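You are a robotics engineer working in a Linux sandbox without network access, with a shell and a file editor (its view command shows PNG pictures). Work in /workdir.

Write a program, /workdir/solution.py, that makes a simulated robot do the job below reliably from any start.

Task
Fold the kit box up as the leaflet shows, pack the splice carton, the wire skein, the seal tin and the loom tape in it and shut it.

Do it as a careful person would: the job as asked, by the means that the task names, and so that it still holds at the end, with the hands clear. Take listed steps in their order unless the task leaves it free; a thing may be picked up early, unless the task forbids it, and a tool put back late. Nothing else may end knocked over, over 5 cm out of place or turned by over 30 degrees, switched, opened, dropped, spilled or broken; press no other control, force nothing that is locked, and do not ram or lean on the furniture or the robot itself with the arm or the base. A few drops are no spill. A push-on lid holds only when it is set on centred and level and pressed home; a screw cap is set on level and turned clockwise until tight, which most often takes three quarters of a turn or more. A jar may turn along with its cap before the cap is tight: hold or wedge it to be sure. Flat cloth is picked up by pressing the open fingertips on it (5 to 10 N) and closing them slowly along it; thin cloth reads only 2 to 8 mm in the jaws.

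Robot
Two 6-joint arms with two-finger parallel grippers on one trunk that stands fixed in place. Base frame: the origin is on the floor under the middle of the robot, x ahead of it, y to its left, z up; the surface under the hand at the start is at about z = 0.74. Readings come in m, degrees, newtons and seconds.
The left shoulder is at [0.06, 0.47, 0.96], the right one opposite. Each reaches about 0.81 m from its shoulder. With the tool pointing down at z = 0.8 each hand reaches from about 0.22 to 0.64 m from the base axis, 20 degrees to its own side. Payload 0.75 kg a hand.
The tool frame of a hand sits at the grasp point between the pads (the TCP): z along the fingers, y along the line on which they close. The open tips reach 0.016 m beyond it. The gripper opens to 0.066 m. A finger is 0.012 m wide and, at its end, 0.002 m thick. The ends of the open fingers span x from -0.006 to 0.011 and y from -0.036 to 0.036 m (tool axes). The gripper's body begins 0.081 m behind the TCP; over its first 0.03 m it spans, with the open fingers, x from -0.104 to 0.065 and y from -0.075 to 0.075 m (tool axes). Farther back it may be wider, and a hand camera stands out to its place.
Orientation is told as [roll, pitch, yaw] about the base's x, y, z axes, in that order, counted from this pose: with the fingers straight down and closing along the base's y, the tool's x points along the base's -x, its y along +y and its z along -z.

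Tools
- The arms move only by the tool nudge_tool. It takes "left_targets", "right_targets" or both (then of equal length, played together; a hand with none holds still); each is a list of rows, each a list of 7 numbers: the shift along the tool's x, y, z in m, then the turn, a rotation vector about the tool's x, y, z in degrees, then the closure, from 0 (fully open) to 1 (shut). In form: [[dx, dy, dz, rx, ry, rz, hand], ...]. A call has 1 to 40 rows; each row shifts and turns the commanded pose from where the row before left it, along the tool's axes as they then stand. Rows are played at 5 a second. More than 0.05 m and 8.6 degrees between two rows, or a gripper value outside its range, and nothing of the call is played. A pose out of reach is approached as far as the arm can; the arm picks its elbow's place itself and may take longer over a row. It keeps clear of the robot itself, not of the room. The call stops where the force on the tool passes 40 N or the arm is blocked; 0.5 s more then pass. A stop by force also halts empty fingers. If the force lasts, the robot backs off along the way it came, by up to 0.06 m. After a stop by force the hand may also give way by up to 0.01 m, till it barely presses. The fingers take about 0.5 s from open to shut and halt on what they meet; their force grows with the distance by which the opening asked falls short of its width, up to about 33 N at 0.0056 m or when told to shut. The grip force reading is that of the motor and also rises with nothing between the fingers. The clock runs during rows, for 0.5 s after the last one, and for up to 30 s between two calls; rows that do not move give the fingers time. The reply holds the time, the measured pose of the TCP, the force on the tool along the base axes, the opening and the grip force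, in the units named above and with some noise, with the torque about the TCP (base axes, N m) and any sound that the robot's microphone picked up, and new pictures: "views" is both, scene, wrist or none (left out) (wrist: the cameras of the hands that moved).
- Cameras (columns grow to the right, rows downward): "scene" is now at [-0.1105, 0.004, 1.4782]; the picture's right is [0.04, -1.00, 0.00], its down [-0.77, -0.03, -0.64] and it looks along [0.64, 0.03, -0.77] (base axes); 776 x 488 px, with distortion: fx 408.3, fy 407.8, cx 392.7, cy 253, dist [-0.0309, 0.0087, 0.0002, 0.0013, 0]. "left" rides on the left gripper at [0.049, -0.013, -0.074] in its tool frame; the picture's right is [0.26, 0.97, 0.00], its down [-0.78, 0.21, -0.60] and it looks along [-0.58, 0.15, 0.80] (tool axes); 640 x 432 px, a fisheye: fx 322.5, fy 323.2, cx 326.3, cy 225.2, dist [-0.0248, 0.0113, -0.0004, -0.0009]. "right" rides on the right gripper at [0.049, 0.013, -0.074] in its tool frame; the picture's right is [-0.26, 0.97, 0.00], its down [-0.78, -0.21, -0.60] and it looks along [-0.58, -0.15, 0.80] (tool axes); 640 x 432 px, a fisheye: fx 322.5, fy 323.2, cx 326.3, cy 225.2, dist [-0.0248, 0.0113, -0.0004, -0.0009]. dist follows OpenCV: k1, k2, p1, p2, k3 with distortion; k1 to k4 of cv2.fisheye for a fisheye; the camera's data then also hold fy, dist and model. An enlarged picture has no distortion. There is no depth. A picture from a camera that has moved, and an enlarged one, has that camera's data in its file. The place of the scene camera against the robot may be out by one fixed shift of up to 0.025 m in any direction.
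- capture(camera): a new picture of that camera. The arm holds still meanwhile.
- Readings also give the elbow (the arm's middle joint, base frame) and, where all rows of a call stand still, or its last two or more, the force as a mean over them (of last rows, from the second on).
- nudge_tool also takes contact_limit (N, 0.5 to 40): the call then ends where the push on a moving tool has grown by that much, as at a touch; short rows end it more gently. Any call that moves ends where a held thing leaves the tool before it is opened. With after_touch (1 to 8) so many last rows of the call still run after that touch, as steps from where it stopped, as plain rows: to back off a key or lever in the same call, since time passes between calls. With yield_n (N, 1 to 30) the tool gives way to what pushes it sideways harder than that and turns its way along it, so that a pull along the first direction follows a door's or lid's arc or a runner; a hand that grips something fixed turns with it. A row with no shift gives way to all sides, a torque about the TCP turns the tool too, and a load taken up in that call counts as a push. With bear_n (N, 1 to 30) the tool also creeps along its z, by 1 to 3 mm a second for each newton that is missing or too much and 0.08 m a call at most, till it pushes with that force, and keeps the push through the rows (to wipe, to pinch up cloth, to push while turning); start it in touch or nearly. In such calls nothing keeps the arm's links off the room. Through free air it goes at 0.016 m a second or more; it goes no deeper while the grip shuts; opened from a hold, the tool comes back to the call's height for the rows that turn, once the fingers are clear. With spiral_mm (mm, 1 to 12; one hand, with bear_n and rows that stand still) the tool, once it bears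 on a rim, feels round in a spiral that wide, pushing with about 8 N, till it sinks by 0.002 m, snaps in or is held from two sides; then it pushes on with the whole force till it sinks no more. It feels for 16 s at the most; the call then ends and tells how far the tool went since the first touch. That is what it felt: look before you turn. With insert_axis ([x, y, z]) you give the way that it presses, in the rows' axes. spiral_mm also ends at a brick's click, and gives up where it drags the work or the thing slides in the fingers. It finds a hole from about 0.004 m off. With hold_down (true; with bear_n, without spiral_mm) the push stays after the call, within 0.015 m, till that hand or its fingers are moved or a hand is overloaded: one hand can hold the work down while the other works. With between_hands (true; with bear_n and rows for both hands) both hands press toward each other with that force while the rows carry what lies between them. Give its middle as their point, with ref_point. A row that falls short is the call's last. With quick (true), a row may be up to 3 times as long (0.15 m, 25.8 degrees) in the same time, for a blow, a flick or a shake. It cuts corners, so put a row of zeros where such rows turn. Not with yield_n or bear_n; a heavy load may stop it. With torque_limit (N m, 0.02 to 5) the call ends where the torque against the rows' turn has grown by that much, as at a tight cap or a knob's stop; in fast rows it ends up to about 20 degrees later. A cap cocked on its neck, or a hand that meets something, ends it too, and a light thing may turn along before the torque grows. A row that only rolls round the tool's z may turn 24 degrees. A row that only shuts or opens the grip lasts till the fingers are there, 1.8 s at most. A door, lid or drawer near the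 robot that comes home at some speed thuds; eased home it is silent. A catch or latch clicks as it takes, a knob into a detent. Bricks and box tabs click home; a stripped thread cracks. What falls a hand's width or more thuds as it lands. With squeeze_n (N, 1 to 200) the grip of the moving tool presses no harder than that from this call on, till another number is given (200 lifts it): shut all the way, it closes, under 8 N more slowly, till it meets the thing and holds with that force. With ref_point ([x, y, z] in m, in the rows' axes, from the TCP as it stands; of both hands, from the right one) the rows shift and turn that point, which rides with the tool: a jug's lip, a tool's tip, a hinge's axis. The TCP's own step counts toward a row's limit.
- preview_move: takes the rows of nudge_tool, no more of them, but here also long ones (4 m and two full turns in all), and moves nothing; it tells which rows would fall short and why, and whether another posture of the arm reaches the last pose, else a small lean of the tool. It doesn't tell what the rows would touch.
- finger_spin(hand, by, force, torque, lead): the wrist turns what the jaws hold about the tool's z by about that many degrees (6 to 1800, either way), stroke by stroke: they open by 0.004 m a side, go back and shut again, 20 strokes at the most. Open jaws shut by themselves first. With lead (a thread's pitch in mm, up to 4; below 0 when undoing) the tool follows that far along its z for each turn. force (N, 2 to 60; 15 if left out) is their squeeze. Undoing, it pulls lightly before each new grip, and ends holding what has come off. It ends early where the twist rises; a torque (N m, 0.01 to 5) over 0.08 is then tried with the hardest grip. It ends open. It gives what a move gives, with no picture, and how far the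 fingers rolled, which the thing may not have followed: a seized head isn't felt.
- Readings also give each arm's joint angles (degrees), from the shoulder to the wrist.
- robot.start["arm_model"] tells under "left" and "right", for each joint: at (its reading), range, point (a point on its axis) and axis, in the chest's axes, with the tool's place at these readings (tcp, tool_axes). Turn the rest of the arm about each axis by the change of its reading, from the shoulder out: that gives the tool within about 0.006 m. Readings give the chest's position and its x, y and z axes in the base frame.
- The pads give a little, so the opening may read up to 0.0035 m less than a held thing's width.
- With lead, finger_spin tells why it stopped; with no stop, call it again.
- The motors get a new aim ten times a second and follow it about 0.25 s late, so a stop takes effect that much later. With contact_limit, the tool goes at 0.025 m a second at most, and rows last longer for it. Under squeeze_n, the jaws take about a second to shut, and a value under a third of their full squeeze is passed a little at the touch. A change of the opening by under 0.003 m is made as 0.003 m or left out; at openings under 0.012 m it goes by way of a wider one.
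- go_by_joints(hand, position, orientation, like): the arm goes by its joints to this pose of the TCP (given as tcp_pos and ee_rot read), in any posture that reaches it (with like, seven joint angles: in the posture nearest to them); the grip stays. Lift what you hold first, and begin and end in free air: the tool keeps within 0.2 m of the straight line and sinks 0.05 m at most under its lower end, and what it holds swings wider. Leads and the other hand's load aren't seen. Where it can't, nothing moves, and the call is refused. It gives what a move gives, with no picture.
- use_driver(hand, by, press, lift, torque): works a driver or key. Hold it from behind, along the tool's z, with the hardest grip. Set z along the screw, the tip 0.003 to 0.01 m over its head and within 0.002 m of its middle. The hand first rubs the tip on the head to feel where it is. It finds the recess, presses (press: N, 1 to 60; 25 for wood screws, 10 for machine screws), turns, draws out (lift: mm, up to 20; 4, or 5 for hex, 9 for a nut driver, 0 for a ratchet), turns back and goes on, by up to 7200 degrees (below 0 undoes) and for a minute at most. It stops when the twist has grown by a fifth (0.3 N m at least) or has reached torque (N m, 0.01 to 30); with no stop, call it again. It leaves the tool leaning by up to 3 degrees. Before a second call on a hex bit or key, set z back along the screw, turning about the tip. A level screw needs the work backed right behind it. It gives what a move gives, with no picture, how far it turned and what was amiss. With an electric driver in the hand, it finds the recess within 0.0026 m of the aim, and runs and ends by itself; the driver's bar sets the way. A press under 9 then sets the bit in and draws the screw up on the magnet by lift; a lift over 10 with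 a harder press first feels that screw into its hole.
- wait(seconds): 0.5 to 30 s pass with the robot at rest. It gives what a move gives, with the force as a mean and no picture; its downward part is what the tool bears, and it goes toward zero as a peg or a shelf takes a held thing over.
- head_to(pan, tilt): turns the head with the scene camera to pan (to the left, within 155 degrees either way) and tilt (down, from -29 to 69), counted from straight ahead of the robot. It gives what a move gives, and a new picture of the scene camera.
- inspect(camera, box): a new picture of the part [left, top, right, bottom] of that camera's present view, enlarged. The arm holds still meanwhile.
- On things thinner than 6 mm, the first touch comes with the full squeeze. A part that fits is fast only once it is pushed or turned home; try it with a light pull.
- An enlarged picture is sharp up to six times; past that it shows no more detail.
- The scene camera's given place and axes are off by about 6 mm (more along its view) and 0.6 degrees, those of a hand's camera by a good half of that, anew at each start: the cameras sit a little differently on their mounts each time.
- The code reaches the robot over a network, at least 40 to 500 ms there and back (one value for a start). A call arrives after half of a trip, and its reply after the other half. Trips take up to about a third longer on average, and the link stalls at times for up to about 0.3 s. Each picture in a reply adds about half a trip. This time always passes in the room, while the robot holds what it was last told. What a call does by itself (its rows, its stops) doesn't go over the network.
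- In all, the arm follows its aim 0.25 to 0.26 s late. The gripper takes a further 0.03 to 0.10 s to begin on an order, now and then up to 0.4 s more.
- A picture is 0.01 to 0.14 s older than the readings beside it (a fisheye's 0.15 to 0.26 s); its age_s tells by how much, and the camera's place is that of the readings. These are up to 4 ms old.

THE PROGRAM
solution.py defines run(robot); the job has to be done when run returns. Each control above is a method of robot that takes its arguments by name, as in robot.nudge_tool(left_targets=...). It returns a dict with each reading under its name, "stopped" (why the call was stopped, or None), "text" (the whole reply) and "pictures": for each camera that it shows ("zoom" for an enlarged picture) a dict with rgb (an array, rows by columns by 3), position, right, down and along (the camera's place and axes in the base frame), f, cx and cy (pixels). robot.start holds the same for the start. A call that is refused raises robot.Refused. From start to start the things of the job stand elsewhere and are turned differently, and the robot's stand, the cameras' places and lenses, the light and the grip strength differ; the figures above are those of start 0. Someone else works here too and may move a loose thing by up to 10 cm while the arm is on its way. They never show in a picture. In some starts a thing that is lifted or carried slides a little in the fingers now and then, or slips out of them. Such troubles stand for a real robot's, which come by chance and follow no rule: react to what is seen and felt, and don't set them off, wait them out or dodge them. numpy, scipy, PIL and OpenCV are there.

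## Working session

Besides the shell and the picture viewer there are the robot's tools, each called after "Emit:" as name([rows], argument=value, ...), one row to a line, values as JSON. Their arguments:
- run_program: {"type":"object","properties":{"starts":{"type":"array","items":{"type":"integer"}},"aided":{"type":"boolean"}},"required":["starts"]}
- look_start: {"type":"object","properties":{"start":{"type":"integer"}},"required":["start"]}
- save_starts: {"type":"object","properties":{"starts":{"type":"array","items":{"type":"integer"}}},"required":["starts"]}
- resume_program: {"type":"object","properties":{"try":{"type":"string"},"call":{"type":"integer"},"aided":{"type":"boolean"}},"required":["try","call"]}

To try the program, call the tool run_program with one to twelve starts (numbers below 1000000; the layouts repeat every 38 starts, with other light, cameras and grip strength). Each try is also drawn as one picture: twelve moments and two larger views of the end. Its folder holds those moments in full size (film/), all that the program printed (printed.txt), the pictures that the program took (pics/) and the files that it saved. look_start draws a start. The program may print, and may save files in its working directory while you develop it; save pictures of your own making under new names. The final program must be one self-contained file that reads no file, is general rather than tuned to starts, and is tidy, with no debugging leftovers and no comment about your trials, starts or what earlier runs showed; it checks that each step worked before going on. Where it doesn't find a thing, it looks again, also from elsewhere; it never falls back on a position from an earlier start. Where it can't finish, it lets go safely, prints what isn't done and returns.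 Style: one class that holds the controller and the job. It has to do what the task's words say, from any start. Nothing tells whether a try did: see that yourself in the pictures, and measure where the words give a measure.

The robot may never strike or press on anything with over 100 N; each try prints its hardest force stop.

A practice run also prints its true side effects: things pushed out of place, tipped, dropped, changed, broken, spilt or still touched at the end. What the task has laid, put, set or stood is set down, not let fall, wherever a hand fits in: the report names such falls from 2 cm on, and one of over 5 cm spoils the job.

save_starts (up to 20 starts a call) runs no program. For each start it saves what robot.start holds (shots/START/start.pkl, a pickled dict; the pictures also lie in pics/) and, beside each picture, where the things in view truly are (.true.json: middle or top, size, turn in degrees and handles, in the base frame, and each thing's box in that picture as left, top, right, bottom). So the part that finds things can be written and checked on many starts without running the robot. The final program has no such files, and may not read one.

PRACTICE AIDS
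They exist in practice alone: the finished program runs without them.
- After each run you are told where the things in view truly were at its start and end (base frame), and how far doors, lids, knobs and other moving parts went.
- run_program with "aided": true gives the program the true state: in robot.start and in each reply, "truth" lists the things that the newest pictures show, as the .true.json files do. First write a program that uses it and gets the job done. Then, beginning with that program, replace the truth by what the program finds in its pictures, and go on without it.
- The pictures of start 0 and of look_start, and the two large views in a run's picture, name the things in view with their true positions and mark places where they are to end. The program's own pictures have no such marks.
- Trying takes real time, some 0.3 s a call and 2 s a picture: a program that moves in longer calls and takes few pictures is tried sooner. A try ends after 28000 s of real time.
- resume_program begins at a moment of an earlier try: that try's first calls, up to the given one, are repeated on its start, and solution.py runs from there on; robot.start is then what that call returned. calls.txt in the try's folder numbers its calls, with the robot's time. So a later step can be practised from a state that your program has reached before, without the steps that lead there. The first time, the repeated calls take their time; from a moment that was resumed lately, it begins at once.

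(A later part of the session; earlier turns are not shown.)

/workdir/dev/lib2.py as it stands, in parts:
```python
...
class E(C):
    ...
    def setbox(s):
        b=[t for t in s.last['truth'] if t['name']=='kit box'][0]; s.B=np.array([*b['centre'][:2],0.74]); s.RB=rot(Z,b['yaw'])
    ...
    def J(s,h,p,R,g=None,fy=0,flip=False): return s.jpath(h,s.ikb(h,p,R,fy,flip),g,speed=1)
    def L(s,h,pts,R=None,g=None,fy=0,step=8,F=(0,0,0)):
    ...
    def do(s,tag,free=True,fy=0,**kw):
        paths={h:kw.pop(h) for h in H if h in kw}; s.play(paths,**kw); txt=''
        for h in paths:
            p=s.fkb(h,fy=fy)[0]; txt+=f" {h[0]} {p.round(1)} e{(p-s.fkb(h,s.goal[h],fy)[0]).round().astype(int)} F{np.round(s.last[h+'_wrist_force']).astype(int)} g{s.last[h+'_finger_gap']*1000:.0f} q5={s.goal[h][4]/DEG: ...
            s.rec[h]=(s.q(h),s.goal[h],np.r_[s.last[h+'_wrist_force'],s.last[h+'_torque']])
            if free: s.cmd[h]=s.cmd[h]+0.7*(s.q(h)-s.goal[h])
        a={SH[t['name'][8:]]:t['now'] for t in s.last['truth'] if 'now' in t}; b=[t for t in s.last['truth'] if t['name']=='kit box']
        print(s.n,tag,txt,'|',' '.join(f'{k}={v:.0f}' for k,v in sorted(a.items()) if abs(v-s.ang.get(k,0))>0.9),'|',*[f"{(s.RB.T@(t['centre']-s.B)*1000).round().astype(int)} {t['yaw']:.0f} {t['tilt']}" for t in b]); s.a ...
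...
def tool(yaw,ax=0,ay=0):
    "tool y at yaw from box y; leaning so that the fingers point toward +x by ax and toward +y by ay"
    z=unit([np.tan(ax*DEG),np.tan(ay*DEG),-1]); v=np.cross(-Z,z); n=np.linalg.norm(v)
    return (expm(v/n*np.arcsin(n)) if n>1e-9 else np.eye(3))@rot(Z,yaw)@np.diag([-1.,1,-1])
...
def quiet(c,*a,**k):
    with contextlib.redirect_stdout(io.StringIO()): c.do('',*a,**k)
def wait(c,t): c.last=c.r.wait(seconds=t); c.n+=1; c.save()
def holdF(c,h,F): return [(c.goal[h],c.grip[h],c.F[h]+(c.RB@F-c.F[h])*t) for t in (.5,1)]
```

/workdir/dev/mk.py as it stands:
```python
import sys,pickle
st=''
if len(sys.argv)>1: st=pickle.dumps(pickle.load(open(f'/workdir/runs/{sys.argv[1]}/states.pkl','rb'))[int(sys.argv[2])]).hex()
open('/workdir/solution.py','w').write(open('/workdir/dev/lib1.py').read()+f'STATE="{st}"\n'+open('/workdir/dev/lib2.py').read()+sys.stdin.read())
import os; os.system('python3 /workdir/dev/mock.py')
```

Emit:
resume_program(try="runs/028_start23", call=45, aided=true)

```text
start 23: the program ran to its end; ended at 158 s after 16 calls; force stops 0; side effects: rk box is still touched; picture: runs/029_start23/film.png
truly, at the start (base frame, m): kit box middle [0.432, -0.057, 0.741], turned -1.0 degrees; splice carton middle [0.453, -0.357, 0.75], turned 33.0 degrees; kit box inside top [0.432, -0.056, 0.743], turned -1.0 degrees; wire skein middle [0.481, 0.477, 0.749], turned 26.0 degrees; seal tin middle [0.55, -0.429, 0.749], turned 114.0 degrees; loom tape middle [0.636, -0.446, 0.749], turned 163.0 degrees; kit box left back ear middle [0.319, 0.066, 0.741], turned to 0.0 degrees (shut 90.0, open 0.0); kit box back wall middle [0.435, 0.063, 0.741], turned to -0.0 degrees (shut 90.0, open 0.0); kit box left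 side middle [0.316, -0.054, 0.741], turned to 0.0 degrees (shut 90.0, open 0.0); kit box inner wall middle [0.427, -0.232, 0.741], turned to 0.0 degrees (shut 90.0, open 0.0); kit box left lid wing middle [0.332, 0.185, 0.741], turned to 0.0 degrees (shut 90.0, open 0.0); kit box wall top middle [0.428, -0.206, 0.741], turned to -0.0 degrees (shut 90.0, open 0.0); kit box lid middle [0.438, 0.179, 0.741], turned to 0.0 degrees (shut 90.0, open 0.0); kit box left front ear middle [0.313, -0.177, 0.741], turned to -0.0 degrees (shut 90.0, open 0.0); kit box front wall middle [0.429, -0.178, 0.741], turned to -0.0 degrees (shut 90.0, open 0.0); kit box right back ear middle [0.55, 0.06, 0.741], turned to 0.0 degrees (shut 90.0, open 0.0)
truly, at the end (base frame, m): kit box middle [0.399, -0.052, 0.741], turned -5.0 degrees; splice carton middle [0.453, -0.357, 0.75], turned 33.0 degrees; kit box inside top [0.4, -0.05, 0.743], turned -5.0 degrees; seal tin middle [0.55, -0.429, 0.749], turned 114.0 degrees; loom tape middle [0.636, -0.446, 0.749], turned 163.0 degrees; kit box right front ear middle [0.489, -0.183, 0.764], turned to 1.2 degrees (shut 90.0, open 0.0); kit box front wall middle [0.389, -0.172, 0.742], turned to 0.0 degrees (shut 90.0, open 0.0); kit box right side middle [0.501, -0.061, 0.763], turned to 64.9 degrees (shut 90.0, open 0.0); kit box wall top middle [0.386, -0.2, 0.742], turned to -0.0 degrees (shut 90.0, open 0.0); kit box left side middle [0.284, -0.042, 0.742], turned to 0.6 degrees (shut 90.0, open 0.0); kit box inner wall middle [0.384, -0.227, 0.742], turned to 0.0 degrees (shut 90.0, open 0.0); kit box left front ear middle [0.274, -0.164, 0.742], turned to 0.0 degrees (shut 90.0, open 0.0); kit box back wall middle [0.41, 0.068,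 0.741], turned to 0.0 degrees (shut 90.0, open 0.0); kit box left back ear middle [0.295, 0.078, 0.742], turned to 0.0 degrees (shut 90.0, open 0.0); kit box lid middle [0.42, 0.183, 0.741], turned to -0.0 degrees (shut 90.0, open 0.0); leaflet middle [0.749, -0.048, 0.873], turned -96.0 degrees
truly, parts that move: kit box left back ear turns from 90 (shut) to 0 (open) degrees: 0 at the start, 0 to 0 on the way, 0 at the end; kit box back wall turns from 90 (shut) to 0 (open) degrees: -0 at the start, -0 to -0 on the way, 0 at the end; kit box left side turns from 90 (shut) to 0 (open) degrees: 0 at the start, 0 to 0.6 on the way, 0.6 at the end; kit box inner wall turns from 90 (shut) to 0 (open) degrees: 0 at the start, 0 to 0 on the way, 0 at the end; kit box left lid wing turns from 90 (shut) to 0 (open) degrees: 0 at the start, 0 to 0 on the way, 0 at the end; kit box wall top turns from 90 (shut) to 0 (open) degrees: -0 at the start, -0 to -0 on the way, -0 at the end; kit box lid turns from 90 (shut) to 0 (open) degrees: 0 at the start, 0 to 0 on the way, -0 at the end; kit box left front ear turns from 90 (shut) to 0 (open) degrees: -0 at the start, -0 to -0 on the way, 0 at the end
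46 back  l [-32.5 -34.6  -9.1] e[-8 -3 -1] F[-1 -2 19] g0 q5=39 r [133.5 -45.8  72.6] e[-2 -1 -7] F[ 0  0 -2] g66 q5=70 | Sf=56 | [-7 -4  1] -4 0
47 pre  r [  97.3 -114.7   61.8] e[-3  0 -5] F[ 4  2 -2] g46 q5=70 |  | [0 0 1] -4 0
48 on  r [  91.  -114.3   26.1] e[3 0 3] F[0 0 2] g46 q5=63 |  | [0 0 1] -4 0
49 pinch  r [  88.9 -117.    22.2] e[ 2 -3  0] F[2 0 0] g2 q5=56 | Sf=78 | [1 1 1] -4 0
50 88,10  r [  90.9 -118.6   20.7] e[ 3 -3 -1] F[3 1 0] g2 q5=48 | FEf=11 Sf=86 | [1 1 1] -4 0
[0.34, 0.19, -0.04]
51 88,-20  r [ 104.6 -116.8   20.6] e[ 4 -2  0] F[0 1 0] g2 q5=62 | FEf=-17 Sf=88 | [1 1 1] -4 0
[-0.12, -0.04, -0.2]
52 88,-20  r [ 104.7 -116.7   20.6] e[ 4 -2  0] F[0 0 0] g2 q5=62 |  | [1 1 1] -4 0
[-0.03, -0.07, -0.14]
53 88,-20  r [ 104.9 -116.7   20.6] e[ 4 -2  0] F[ 0  0 -1] g2 q5=62 |  | [1 1 1] -4 0
[-0.02, -0.04, -0.15]
54 95,-3  r [  94.4 -119.3   20.2] e[ 3 -3 -1] F[3 2 0] g2 q5=43 | FEf=-2 Sf=94 | [1 1 1] -4 0
[-0.16, 0.19, -0.09]
55 105,-3  r [  91.2 -120.1   19.5] e[ 4 -4 -2] F[ 6  2 -3] g2 q5=29 | Sf=104 | [1 1 1] -4 0
[0.07, 0.17, -0.04]
56 120,-3  r [  87.9 -120.9   18.5] e[ 5 -5 -1] F[ 8  4 -1] g2 q5=12 | FEf=-4 Sf=120 | [1 1 1] -4 0
[-0.29, 0.07, -0.18]
57 !! ['right hand out of reach, approached as far as the arm can: row 1 (row 1: joint 6 at its end (1 is at the shoulder); short by 0.008 m and 5.0 degrees)']
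57 135,-3  r [  87.8 -121.    18.6] e[10 -5  2] F[ 8  2 -1] g2 q5=27 |  | [0 1 1] -4 0
[-0.27, 0.09, -0.14]
58 135,-3  r [  87.6 -121.    18.6] e[ 9 -5  2] F[ 7  1 -1] g2 q5=27 |  | [0 1 1] -4 0
[-0.23, 0.06, -0.12]
59 135,-3  r [  87.6 -121.2   18.6] e[ 9 -5  2] F[ 6  1 -2] g2 q5=27 |  | [0 1 1] -4 0
[-0.25, 0.11, -0.1]
60 80,0  r [  99.  -120.    21.1] e[ 4 -4  0] F[-2  0  0] g2 q5=64 | FEf=1 Sf=65 | [-2  0  1] -5 0
[-0.1, -0.23, -0.14]
61 open  r [ 126.1 -133.4   71.8] e[22 -3 -2] F[-1  0 -1] g53 q5=70 |  | [-2  0  1] -5 0
```

```bash
cd /workdir; python3 dev/mk.py 028_start23 29 <<'E'
def run(robot):
    c=E(robot); l,r=H; y=-45; fy=33; RR=tool(-90,-8,25)
    c.setbox()
    quiet(c,1,left=c.L(l,[[40,0,15],[-58,-35,15],[-58,-35,8]],tool(60,0,-30)))
    quiet(c,0,left=c.L(l,[[-58,-35,2]]*2,F=[[0,0,0],[0,0,-14]]))
    c.setbox()
    c.do('pre',1,right=c.J(r,[160,y,80],RR,0,fy),fy=fy)
    c.do('down',1,right=c.L(r,[150,y,8],RR,0,fy),fy=fy)
    def F(a,n,t): return [-n*np.cos(a*DEG)-t*np.sin(a*DEG),0,-n*np.sin(a*DEG)+t*np.cos(a*DEG)]
    c.do('in',0,right=c.L(r,[[x,y,z] for x,z in [(134,9),(126,13),(118,19),(108,26),(100,33)]],fy=fy,F=[-4,0,2],step=4),left=holdF(c,l,[3,0,-14]),fy=fy)
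    arc=lambda a,rad=38:[95+rad*np.cos(a*DEG),y,5+rad*np.sin(a*DEG)]
    for a in (90,110,130,150,165):
        c.do(f'arc{a}',0,right=c.L(r,[arc(a)]*4,fy=fy,step=5,F=F(a,0,5)),fy=fy)
    wait(c,8)
    for a in (165,130,90,70):
        c.do(f'arc{a}',0,right=c.L(r,[arc(a)],fy=fy,step=5,F=F(a,0,0)),fy=fy)
E
```

```text
mock okWARN 30 left [46. 68. 38. 24. 53. 90.]
```

Emit:
resume_program(try="runs/028_start23", call=29, aided=true)

```text
start 23: the program ran to its end; ended at 121 s after 16 calls; force stops 0; side effects: rk box is still touched; rk box right side is still touched; picture: runs/030_start23/film.png
truly, at the start (base frame, m): kit box middle [0.432, -0.057, 0.741], turned -1.0 degrees; splice carton middle [0.453, -0.357, 0.75], turned 33.0 degrees; kit box inside top [0.432, -0.056, 0.743], turned -1.0 degrees; wire skein middle [0.481, 0.477, 0.749], turned 26.0 degrees; seal tin middle [0.55, -0.429, 0.749], turned 114.0 degrees; loom tape middle [0.636, -0.446, 0.749], turned 163.0 degrees; kit box left back ear middle [0.319, 0.066, 0.741], turned to 0.0 degrees (shut 90.0, open 0.0); kit box back wall middle [0.435, 0.063, 0.741], turned to -0.0 degrees (shut 90.0, open 0.0); kit box left side middle [0.316, -0.054, 0.741], turned to 0.0 degrees (shut 90.0, open 0.0); kit box inner wall middle [0.427, -0.232, 0.741], turned to 0.0 degrees (shut 90.0, open 0.0); kit box left lid wing middle [0.332, 0.185, 0.741], turned to 0.0 degrees (shut 90.0, open 0.0); kit box wall top middle [0.428, -0.206, 0.741], turned to -0.0 degrees (shut 90.0, open 0.0); kit box lid middle [0.438, 0.179, 0.741], turned to 0.0 degrees (shut 90.0, open 0.0); kit box left front ear middle [0.313, -0.177, 0.741], turned to -0.0 degrees (shut 90.0, open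 0.0); kit box front wall middle [0.429, -0.178, 0.741], turned to -0.0 degrees (shut 90.0, open 0.0); kit box right back ear middle [0.55, 0.06, 0.741], turned to 0.0 degrees (shut 90.0, open 0.0)
truly, at the end (base frame, m): kit box middle [0.403, -0.053, 0.741], turned -4.0 degrees; splice carton middle [0.453, -0.357, 0.75], turned 33.0 degrees; kit box inside top [0.403, -0.051, 0.743], turned -4.0 degrees; seal tin middle [0.55, -0.429, 0.749], turned 114.0 degrees; loom tape middle [0.636, -0.446, 0.749], turned 163.0 degrees; kit box right side middle [0.505, -0.061, 0.763], turned to 63.3 degrees (shut 90.0, open 0.0); kit box left side middle [0.288, -0.044, 0.742], turned to 1.0 degrees (shut 90.0, open 0.0); kit box right front ear middle [0.486, -0.18, 0.768], turned to 20.5 degrees (shut 90.0, open 0.0); kit box front wall middle [0.394, -0.173, 0.742], turned to 0.1 degrees (shut 90.0, open 0.0); kit box left front ear middle [0.278, -0.166, 0.742], turned to 0.0 degrees (shut 90.0, open 0.0); kit box wall top middle [0.391, -0.2, 0.742], turned to -0.0 degrees (shut 90.0, open 0.0); kit box inner wall middle [0.389, -0.227, 0.742], turned to 0.0 degrees (shut 90.0, open 0.0); kit box back wall middle [0.413, 0.068, 0.741], turned to 0.0 degrees (shut 90.0, open 0.0); kit box left back ear middle [0.297, 0.076, 0.742], turned to 0.0 degrees (shut 90.0, open 0.0); kit box right back ear middle [0.514, 0.059, 0.763], turned to 0.0 degrees (shut 90.0, open 0.0); leaflet middle [0.749, -0.048, 0.873], turned -96.0 degrees
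truly, parts that move: kit box left back ear turns from 90 (shut) to 0 (open) degrees: 0 at the start, 0 to 0 on the way, 0 at the end; kit box back wall turns from 90 (shut) to 0 (open) degrees: -0 at the start, -0 to 0.2 on the way, 0 at the end; kit box left side turns from 90 (shut) to 0 (open) degrees: 0 at the start, 0 to 1 on the way, 1 at the end; kit box inner wall turns from 90 (shut) to 0 (open) degrees: 0 at the start, 0 to 0 on the way, 0 at the end; kit box left lid wing turns from 90 (shut) to 0 (open) degrees: 0 at the start, 0 to 0 on the way, 0 at the end; kit box wall top turns from 90 (shut) to 0 (open) degrees: -0 at the start, -0 to -0 on the way, -0 at the end; kit box lid turns from 90 (shut) to 0 (open) degrees: 0 at the start, 0 to 0 on the way, 0 at the end; kit box left front ear turns from 90 (shut) to 0 (open) degrees: -0 at the start, -0 to -0 on the way, 0 at the end
33 pre  r [159.2 -44.6  79.6] e[-1  0  0] F[-5 -2  0] g66 q5=76 |  | [0 0 1] -1 0
34 down  r [149.9 -44.    8.8] e[0 1 1] F[1 0 2] g66 q5=66 |  | [0 0 1] -1 0
35 in  l [-84.9 -24.1  -7.1] e[-1  2 -1] F[-4 -1 16] g0 q5=35 r [102.2 -44.8  33.3] e[2 0 0] F[8 2 0] g66 q5=59 | Sf=79 | [0 0 1] -1 0
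36 arc90  r [ 91.6 -45.5  34.2] e[-3  0 -9] F[12  4 -4] g66 q5=59 | Sf=95 | [-1  0  2] -1 0
37 arc110  r [ 86.7 -51.1  34.4] e[ 5 -6 -6] F[13  2 -2] g66 q5=57 |  | [-4 -3  2] -3 0
38 arc130  r [ 84.8 -53.6  34.3] e[14 -9  0] F[15  2  1] g66 q5=55 |  | [-5 -4  1] -4 0
39 arc150  r [ 84.7 -54.4  33.1] e[23 -9  9] F[15  2 11] g66 q5=53 |  | [-5 -4  1] -4 0
40 arc165  r [ 85.2 -55.6  26.5] e[ 27 -11  12] F[14  4 11] g66 q5=51 |  | [-5 -4  1] -4 0
42 arc165  r [ 84.8 -55.9  25.8] e[ 26 -11  11] F[10  1  1] g66 q5=51 | FEf=21 | [-5 -4  1] -4 0
43 arc130  r [ 83.5 -57.1  32.1] e[ 13 -12  -2] F[ 4 -1 -5] g66 q5=55 | Sn=1 | [-6 -5  3] -5 1
44 arc90  r [ 97.6 -48.9  40.3] e[ 3 -4 -3] F[-2 -2  0] g66 q5=59 | Sf=76 | [-6 -5  1] -5 0
45 arc70  r [108.9 -45.9  39.6] e[ 1 -1 -1] F[-3 -1  1] g66 q5=61 | Sf=63 | [-6 -5  1] -4 0
```

```bash
cd /workdir; ls; ls dev runs | head -100; wc -l dev/*.py
```

```text
dev
pics
runs
shots
solution.py
start0
dev:
cal0.py
cal1.py
cal2.py
geom0.py
last.sh
layouts.py
lib0.py
lib1.py
lib2.py
m.png
m2.png
mk.py
mock.py
mont.py
rect.py
stiff.py
t.py
true_pose.json
vis0.py

runs:
003_start1
004_start1
005_start23
005_start8
006_start18
006_start23
007_start23
008_start23
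009_start23
010_start23
011_start23
012_start23
013_start23
014_start23
015_start23
016_start23
017_start23
018_start23
019_start23
020_start23
021_start23
022_start23
023_start23
024_start23
025_start23
026_start23
027_start23
028_start23
029_start23
030_start23
   11 dev/cal0.py
   10 dev/cal1.py
   37 dev/cal2.py
   36 dev/geom0.py
   12 dev/layouts.py
   39 dev/lib0.py
   81 dev/lib1.py
   50 dev/lib2.py
    5 dev/mk.py
   33 dev/mock.py
   11 dev/mont.py
   14 dev/rect.py
   12 dev/stiff.py
   17 dev/t.py
   56 dev/vis0.py
  424 total
```

```bash
cd /workdir; cat dev/lib1.py dev/lib2.py dev/mk.py dev/mock.py dev/last.sh
```

```text
import numpy as np, json, pickle, time, cv2
np.set_printoptions(precision=1,suppress=True,linewidth=200)
H=('left','right'); DEG=np.pi/180; MM=1e-3
def expm(v): return cv2.Rodrigues(np.array(v,float))[0]
def logm(R):
    from scipy.spatial.transform import Rotation
    return Rotation.from_matrix(R).as_rotvec()
def unit(v): v=np.array(v,float); return v/np.linalg.norm(v)
def rot(ax,deg): return expm(unit(ax)*deg*DEG)
X,Y,Z=np.eye(3)
def rpy2R(r): return rot(Z,r[2])@rot(Y,r[1])@rot(X,r[0])@np.diag([-1.,1,-1])
def frame(z,y):
    z=unit(z); y=unit(np.array(y)-z*(np.array(y)@z)); return np.c_[np.cross(y,z),y,z]
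IDX=[0,1,3,4,5,6]; STIFF=np.array([46,240,150,60,200,30.])
class Arm:
    def __init__(s,m):
        s.at=np.array(m['at'])[IDX]*DEG; s.lim=np.array(m['range'])[IDX]*DEG
        s.pt=np.array(m['point'])[IDX]+[0,0,0.96]; s.ax=np.array([unit(m['axis'][i]) for i in IDX])
        s.tcp=np.array(m['tcp'])+[0,0,0.96]; s.R=expm(logm(np.array(m['tool_axes']).T)); s.off=np.zeros(6)
    def fk(s,q):
        R=np.eye(3); t=np.zeros(3); ax=[];pt=[]
        for p,a,d in zip(s.pt,s.ax,q-s.at):
            ax.append(R@a); pt.append(R@p+t); Q=expm(a*d); t=t+R@(p-Q@p); R=R@Q
        P=R@s.tcp+t; ax=np.array(ax)
        return P,R@s.R,np.c_[np.cross(ax,P-np.array(pt)),ax].T
    def refine(s,q,p,R,damp=1e-6,n=12):
        q=np.array(q,float)
        for i in range(n):
            P,Q,J=s.fk(q); e=np.r_[p-P,logm(R@Q.T)]
            if abs(e).max()<1e-6: break
            d=np.linalg.solve(J.T@J+damp*np.eye(6),J.T@e); q+=d*min(1,0.5/abs(d).max())
        return q
    def ik(s,p,R,flip=False):
        w=p-R[:,2]*np.linalg.norm(s.tcp-s.pt[4])-s.pt[1]
        a=np.linalg.norm(s.pt[2]-s.pt[1]); b=np.linalg.norm(s.pt[4]-s.pt[2])
        def planar(w):
            d=np.linalg.norm(w)
            if d>a+b: raise ValueError('reach')
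            return np.array([np.arctan2(w[1],w[0])*s.ax[0,2],-np.arcsin(w[2]/d)-np.arccos((a*a+d*d-b*b)/(2*a*d)),-np.arccos((a*a+b*b-d*d)/(2*a*b))])
        q=np.r_[s.at[:3]+planar(w)-planar(s.pt[4]-s.pt[1]),0,0,0]
        _,Q,J=s.fk(q); a4=J[3:,3]; f=Q[:,2]; u=np.cross(J[3:,4],f); z=R[:,2]; sg=-1 if flip else 1
        q[4]=sg*np.arccos(np.clip(z@f,-1,1)); q[3]=np.arctan2(sg*z@np.cross(a4,u),sg*z@u)
        _,Q,J=s.fk(q); q[5]=logm(R@Q.T)@J[3:,5]
        return s.refine(q,p,R)
class C:
    def __init__(s,robot,am=None):
        s.r=robot; s.last=robot.start; s.n=0; s.am=am or robot.start['arm_model']
        s.arm={h:Arm(s.am[h]) for h in H}
        s.goal={h:s.q(h) for h in H}; s.cmd={h:s.q(h) for h in H}; s.grip={h:0. for h in H}
        s.F={h:np.zeros(3) for h in H}; s.push={h:np.zeros(6) for h in H}; s.dead=np.zeros(6); s.ff={h:np.zeros(6) for h in H}
    def q(s,h):
        q=np.array(s.last[h+'_joint angles'])[IDX]*DEG; P,Q,J=s.arm[h].fk(q); W=np.r_[[10]*3,[1]*3]
        e=np.r_[np.array(s.last[h+'_tcp_pos'])-(np.array(s.last['chest position'])-[0,0,.96])-P,logm(rpy2R(s.last[h+'_ee_rot'])@Q.T)]*W; J=J*W[:,None]
        return q+np.linalg.solve(J.T@J+np.eye(6),J.T@e)
    def play(s,paths,**kw):
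        """paths: hand -> list of (q,grip)"""
        n=max(len(p) for p in paths.values()); views=kw.pop('views','none')
        for i0 in range(0,n,40):
            rows={}
            for h,path in paths.items():
                L=[]; p,R,_=s.arm[h].fk(s.cmd[h])
                for i in range(i0,min(n,i0+40)):
                    q,g,*F=path[min(i,len(path)-1)]; s.F[h]=F=F[0] if F else np.zeros(3)
                    _,Q,J=s.arm[h].fk(q); push=J.T@np.r_[F,np.cross(Q[:,2]*0.016,F)]/STIFF
                    s.ff[h]=np.clip(s.ff[h]+(q+push-s.goal[h]-s.push[h])*10,-s.dead,s.dead); s.push[h]=push
                    s.goal[h]=q; s.cmd[h]=q+s.ff[h]+push; s.grip[h]=g
                    p2,R2,_=s.arm[h].fk(s.cmd[h]); L.append([float(v) for v in [*(R.T@(p2-p)),*(logm(R.T@R2)/DEG),g]]); p,R=p2,R2
                rows[h+'_targets']=L
            s.last=s.r.nudge_tool(**rows,**kw,views=views if i0+40>=n else 'none'); s.n+=1
            extra=[l for l in s.last['text'].split('\n') if not l.startswith(('left_','right_','time_s','chest','head','left joints','right joints'))]
            if extra: print(s.n,'!!',extra)
            if s.last['stopped']: break
        return s.last
    def jpath(s,h,q,g=None,hold=0,speed=1):
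        q0=s.goal[h]; g=s.grip[h] if g is None else g
        n=int(np.ceil(max(abs(q-q0)[:3].sum()/(4*DEG),abs(q-q0).sum()/(7*DEG),1e-9)/speed))
        return [(q0+(q-q0)*i/n,g) for i in range(1,n+1)]+[(q,g)]*hold
    def zoom(s,p,half=60):
        c=s.scene; d=np.array(p)-c['position']; z=d@c['along']
        u=c['cx']+c['f']*(d@c['right'])/z; v=c['cy']+c['f']*(d@c['down'])/z; s.n+=1
        return s.r.inspect(camera='scene',box=[int(u-half*1.59),int(v-half),int(u+half*1.59),int(v+half)])
TIP=np.array([0.002,0,0.016])
OFF={23:{'left':[-0.89,0.41,-0.87,2.11,2.26,3.01],'right':[-0.48,-1.02,1.35,3.23,-2.77,-1.13]},18:{'left':[-0.42,0.11,-0.52,1.29,1.18,2.12],'right':[-1.67,-0.57,0.66,5.01,-1.03,-0.41]}}
SH={'left side':'Sn','right side':'Sf','left front ear':'FEn','right front ear':'FEf','left back ear':'BEn','right back ear':'BEf','front wall':'FW','wall top':'WT','inner wall':'IW','back wall':'BW','lid':'L','lid flap':'LF','left lid wing':'Wn','right lid wing':'Wf'}
PARK=np.array([10,5,100,0,75,0])*DEG
class E(C):
    def __init__(s,robot,start=23):
        st=pickle.loads(bytes.fromhex(STATE)) if STATE else None
        super().__init__(robot,st and st['am']); s.dead=np.array([.1,.6,.37,.15,.19,.12])*DEG; s.states={}; s.ang={}; s.rec={}
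        if st: s.__dict__.update(st)
        else: s.scene={k:v for k,v in robot.start['pictures']['scene'].items() if k!='rgb'}; s.setbox()
        for h in H: s.arm[h].off=np.array(OFF[start][h])*DEG
    def setbox(s):
        b=[t for t in s.last['truth'] if t['name']=='kit box'][0]; s.B=np.array([*b['centre'][:2],0.74]); s.RB=rot(Z,b['yaw'])
    def save(s):
        import copy
        s.states[s.n]=copy.deepcopy({k:v for k,v in s.__dict__.items() if k not in('r','last','arm','states')}); pickle.dump(s.states,open('states.pkl','wb'))
    def ikb(s,h,p,R,fy=0,flip=False):
        R=s.RB@R; return s.arm[h].ik(s.B+s.RB@np.array(p)*MM-R@(TIP+Y*fy*MM),R,flip)-s.arm[h].off
    def fkb(s,h,q=None,fy=0):
        p,R,_=s.arm[h].fk((s.q(h) if q is None else q)+s.arm[h].off); return s.RB.T@(p+R@(TIP+Y*fy*MM)-s.B)/MM,s.RB.T@R
    def J(s,h,p,R,g=None,fy=0,flip=False): return s.jpath(h,s.ikb(h,p,R,fy,flip),g,speed=1)
    def L(s,h,pts,R=None,g=None,fy=0,step=8,F=(0,0,0)):
        p0,R0=s.fkb(h,s.goal[h],fy); out=[]; g=s.grip[h] if g is None else g; flip=s.goal[h][4]<0
        if np.ndim(pts)==1: pts=[pts]
        Rs=[R0]*len(pts) if R is None else [R]*len(pts) if np.ndim(R)==2 else R
        Fs=[F]*len(pts) if np.ndim(F)==1 else F; F0=s.F[h]
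        for p,R,F in zip(pts,Rs,Fs):
            F=s.RB@F
            p=np.array(p,float); rv=logm(R@R0.T); n=int(np.ceil(max(np.linalg.norm(p-p0)/step,np.linalg.norm(rv)/(4*DEG),np.linalg.norm(F-F0)/4,1e-9)))
            for i in range(1,n+1): out.append((s.ikb(h,p0+(p-p0)*i/n,expm(rv*i/n)@R0,fy,flip),g,F0+(F-F0)*i/n))
            p0,R0,F0=p,R,F
        return out
    def do(s,tag,free=True,fy=0,**kw):
        paths={h:kw.pop(h) for h in H if h in kw}; s.play(paths,**kw); txt=''
        for h in paths:
            p=s.fkb(h,fy=fy)[0]; txt+=f" {h[0]} {p.round(1)} e{(p-s.fkb(h,s.goal[h],fy)[0]).round().astype(int)} F{np.round(s.last[h+'_wrist_force']).astype(int)} g{s.last[h+'_finger_gap']*1000:.0f} q5={s.goal[h][4]/DEG:.0f}"
            s.rec[h]=(s.q(h),s.goal[h],np.r_[s.last[h+'_wrist_force'],s.last[h+'_torque']])
            if free: s.cmd[h]=s.cmd[h]+0.7*(s.q(h)-s.goal[h])
        a={SH[t['name'][8:]]:t['now'] for t in s.last['truth'] if 'now' in t}; b=[t for t in s.last['truth'] if t['name']=='kit box']
        print(s.n,tag,txt,'|',' '.join(f'{k}={v:.0f}' for k,v in sorted(a.items()) if abs(v-s.ang.get(k,0))>0.9),'|',*[f"{(s.RB.T@(t['centre']-s.B)*1000).round().astype(int)} {t['yaw']:.0f} {t['tilt']}" for t in b]); s.ang.update({k:v for k,v in a.items() if abs(v-s.ang.get(k,0))>0.9}); s.save()
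    def pic(s,p=(0,0,20),half=60): s.last={**s.last,**s.zoom(s.B+s.RB@np.array(p)*MM,half)}; s.save()
def tool(yaw,ax=0,ay=0):
    "tool y at yaw from box y; leaning so that the fingers point toward +x by ax and toward +y by ay"
    z=unit([np.tan(ax*DEG),np.tan(ay*DEG),-1]); v=np.cross(-Z,z); n=np.linalg.norm(v)
    return (expm(v/n*np.arcsin(n)) if n>1e-9 else np.eye(3))@rot(Z,yaw)@np.diag([-1.,1,-1])
import io,contextlib
def quiet(c,*a,**k):
    with contextlib.redirect_stdout(io.StringIO()): c.do('',*a,**k)
def wait(c,t): c.last=c.r.wait(seconds=t); c.n+=1; c.save()
def holdF(c,h,F): return [(c.goal[h],c.grip[h],c.F[h]+(c.RB@F-c.F[h])*t) for t in (.5,1)]
import sys,pickle
st=''
if len(sys.argv)>1: st=pickle.dumps(pickle.load(open(f'/workdir/runs/{sys.argv[1]}/states.pkl','rb'))[int(sys.argv[2])]).hex()
open('/workdir/solution.py','w').write(open('/workdir/dev/lib1.py').read()+f'STATE="{st}"\n'+open('/workdir/dev/lib2.py').read()+sys.stdin.read())
import os; os.system('python3 /workdir/dev/mock.py')
"""Kinematic stand-in used only to catch reach and syntax errors in experiment scripts."""
import sys,pickle,json,os,io,contextlib,runpy
sys.path.insert(0,'/workdir/dev'); from lib1 import *
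from scipy.spatial.transform import Rotation
class Mock:
    def __init__(s,start,st):
        s.start=pickle.load(open(f'/workdir/shots/{start}/start.pkl','rb')); s.start['truth']=json.load(open(f'/workdir/shots/{start}/pics/000_scene.true.json'))['things']
        s.arm={h:Arm(s.start['arm_model'][h]) for h in H}; s.q={h:(st['cmd'][h] if st else s.arm[h].at).copy() for h in H}; s.n=st['n'] if st else 0; s.start=s.reply()
    def reply(s):
        r=dict(s.start)
        for h in H:
            p,R,_=s.arm[h].fk(s.q[h]); r[h+'_tcp_pos']=p; r[h+'_ee_rot']=Rotation.from_matrix(R@np.diag([-1.,1,-1])).as_euler('xyz',degrees=True); r[h+'_joint angles']=np.insert(s.q[h]/DEG,2,0)
        return r
    def nudge_tool(s,**kw):
        s.n+=1
        for h in H:
            w=None
            for row in kw.get(h+'_targets',[]):
                row=np.array(row); assert np.linalg.norm(row[:3])<=0.05 and np.linalg.norm(row[3:6])<=8.6,row
                p,R,_=s.arm[h].fk(s.q[h]); q=s.q[h]=s.arm[h].refine(s.q[h],p+R@row[:3],R@expm(row[3:6]*DEG))
                if abs(q[4])<14*DEG or q[2]<24*DEG or (q<s.arm[h].lim[:,0]+.07).any() or (q>s.arm[h].lim[:,1]-.07).any(): w=q/DEG
            if w is not None: print('WARN',s.n,h,w.round(),file=sys.stderr)
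        return s.reply()
    def __getattr__(s,n):
        def f(**kw): s.n+=1; return s.reply()
        return f
os.makedirs('/tmp/mock',exist_ok=True); os.chdir('/tmp/mock'); m=runpy.run_path('/workdir/solution.py')
out=io.StringIO()
try:
    with contextlib.redirect_stdout(out): m['run'](Mock(int(sys.argv[1]) if len(sys.argv)>1 else 23,pickle.loads(bytes.fromhex(m['STATE'])) if m['STATE'] else None))
    print('mock ok')
except Exception as e:
    import traceback; print(out.getvalue()[-200:]); print([l for l in traceback.format_exc().split('\n') if 'in run' in l],repr(e))
#!/bin/bash
# montage of the newest run's pictures: last.sh cols width [sed range]
d=$(ls -d /workdir/runs/* | tail -1); python3 /workdir/dev/mont.py ${1:-2} ${2:-640} $(ls $d/pics/*.png | grep -v /000_ | sed -n "${3:-p}")
```

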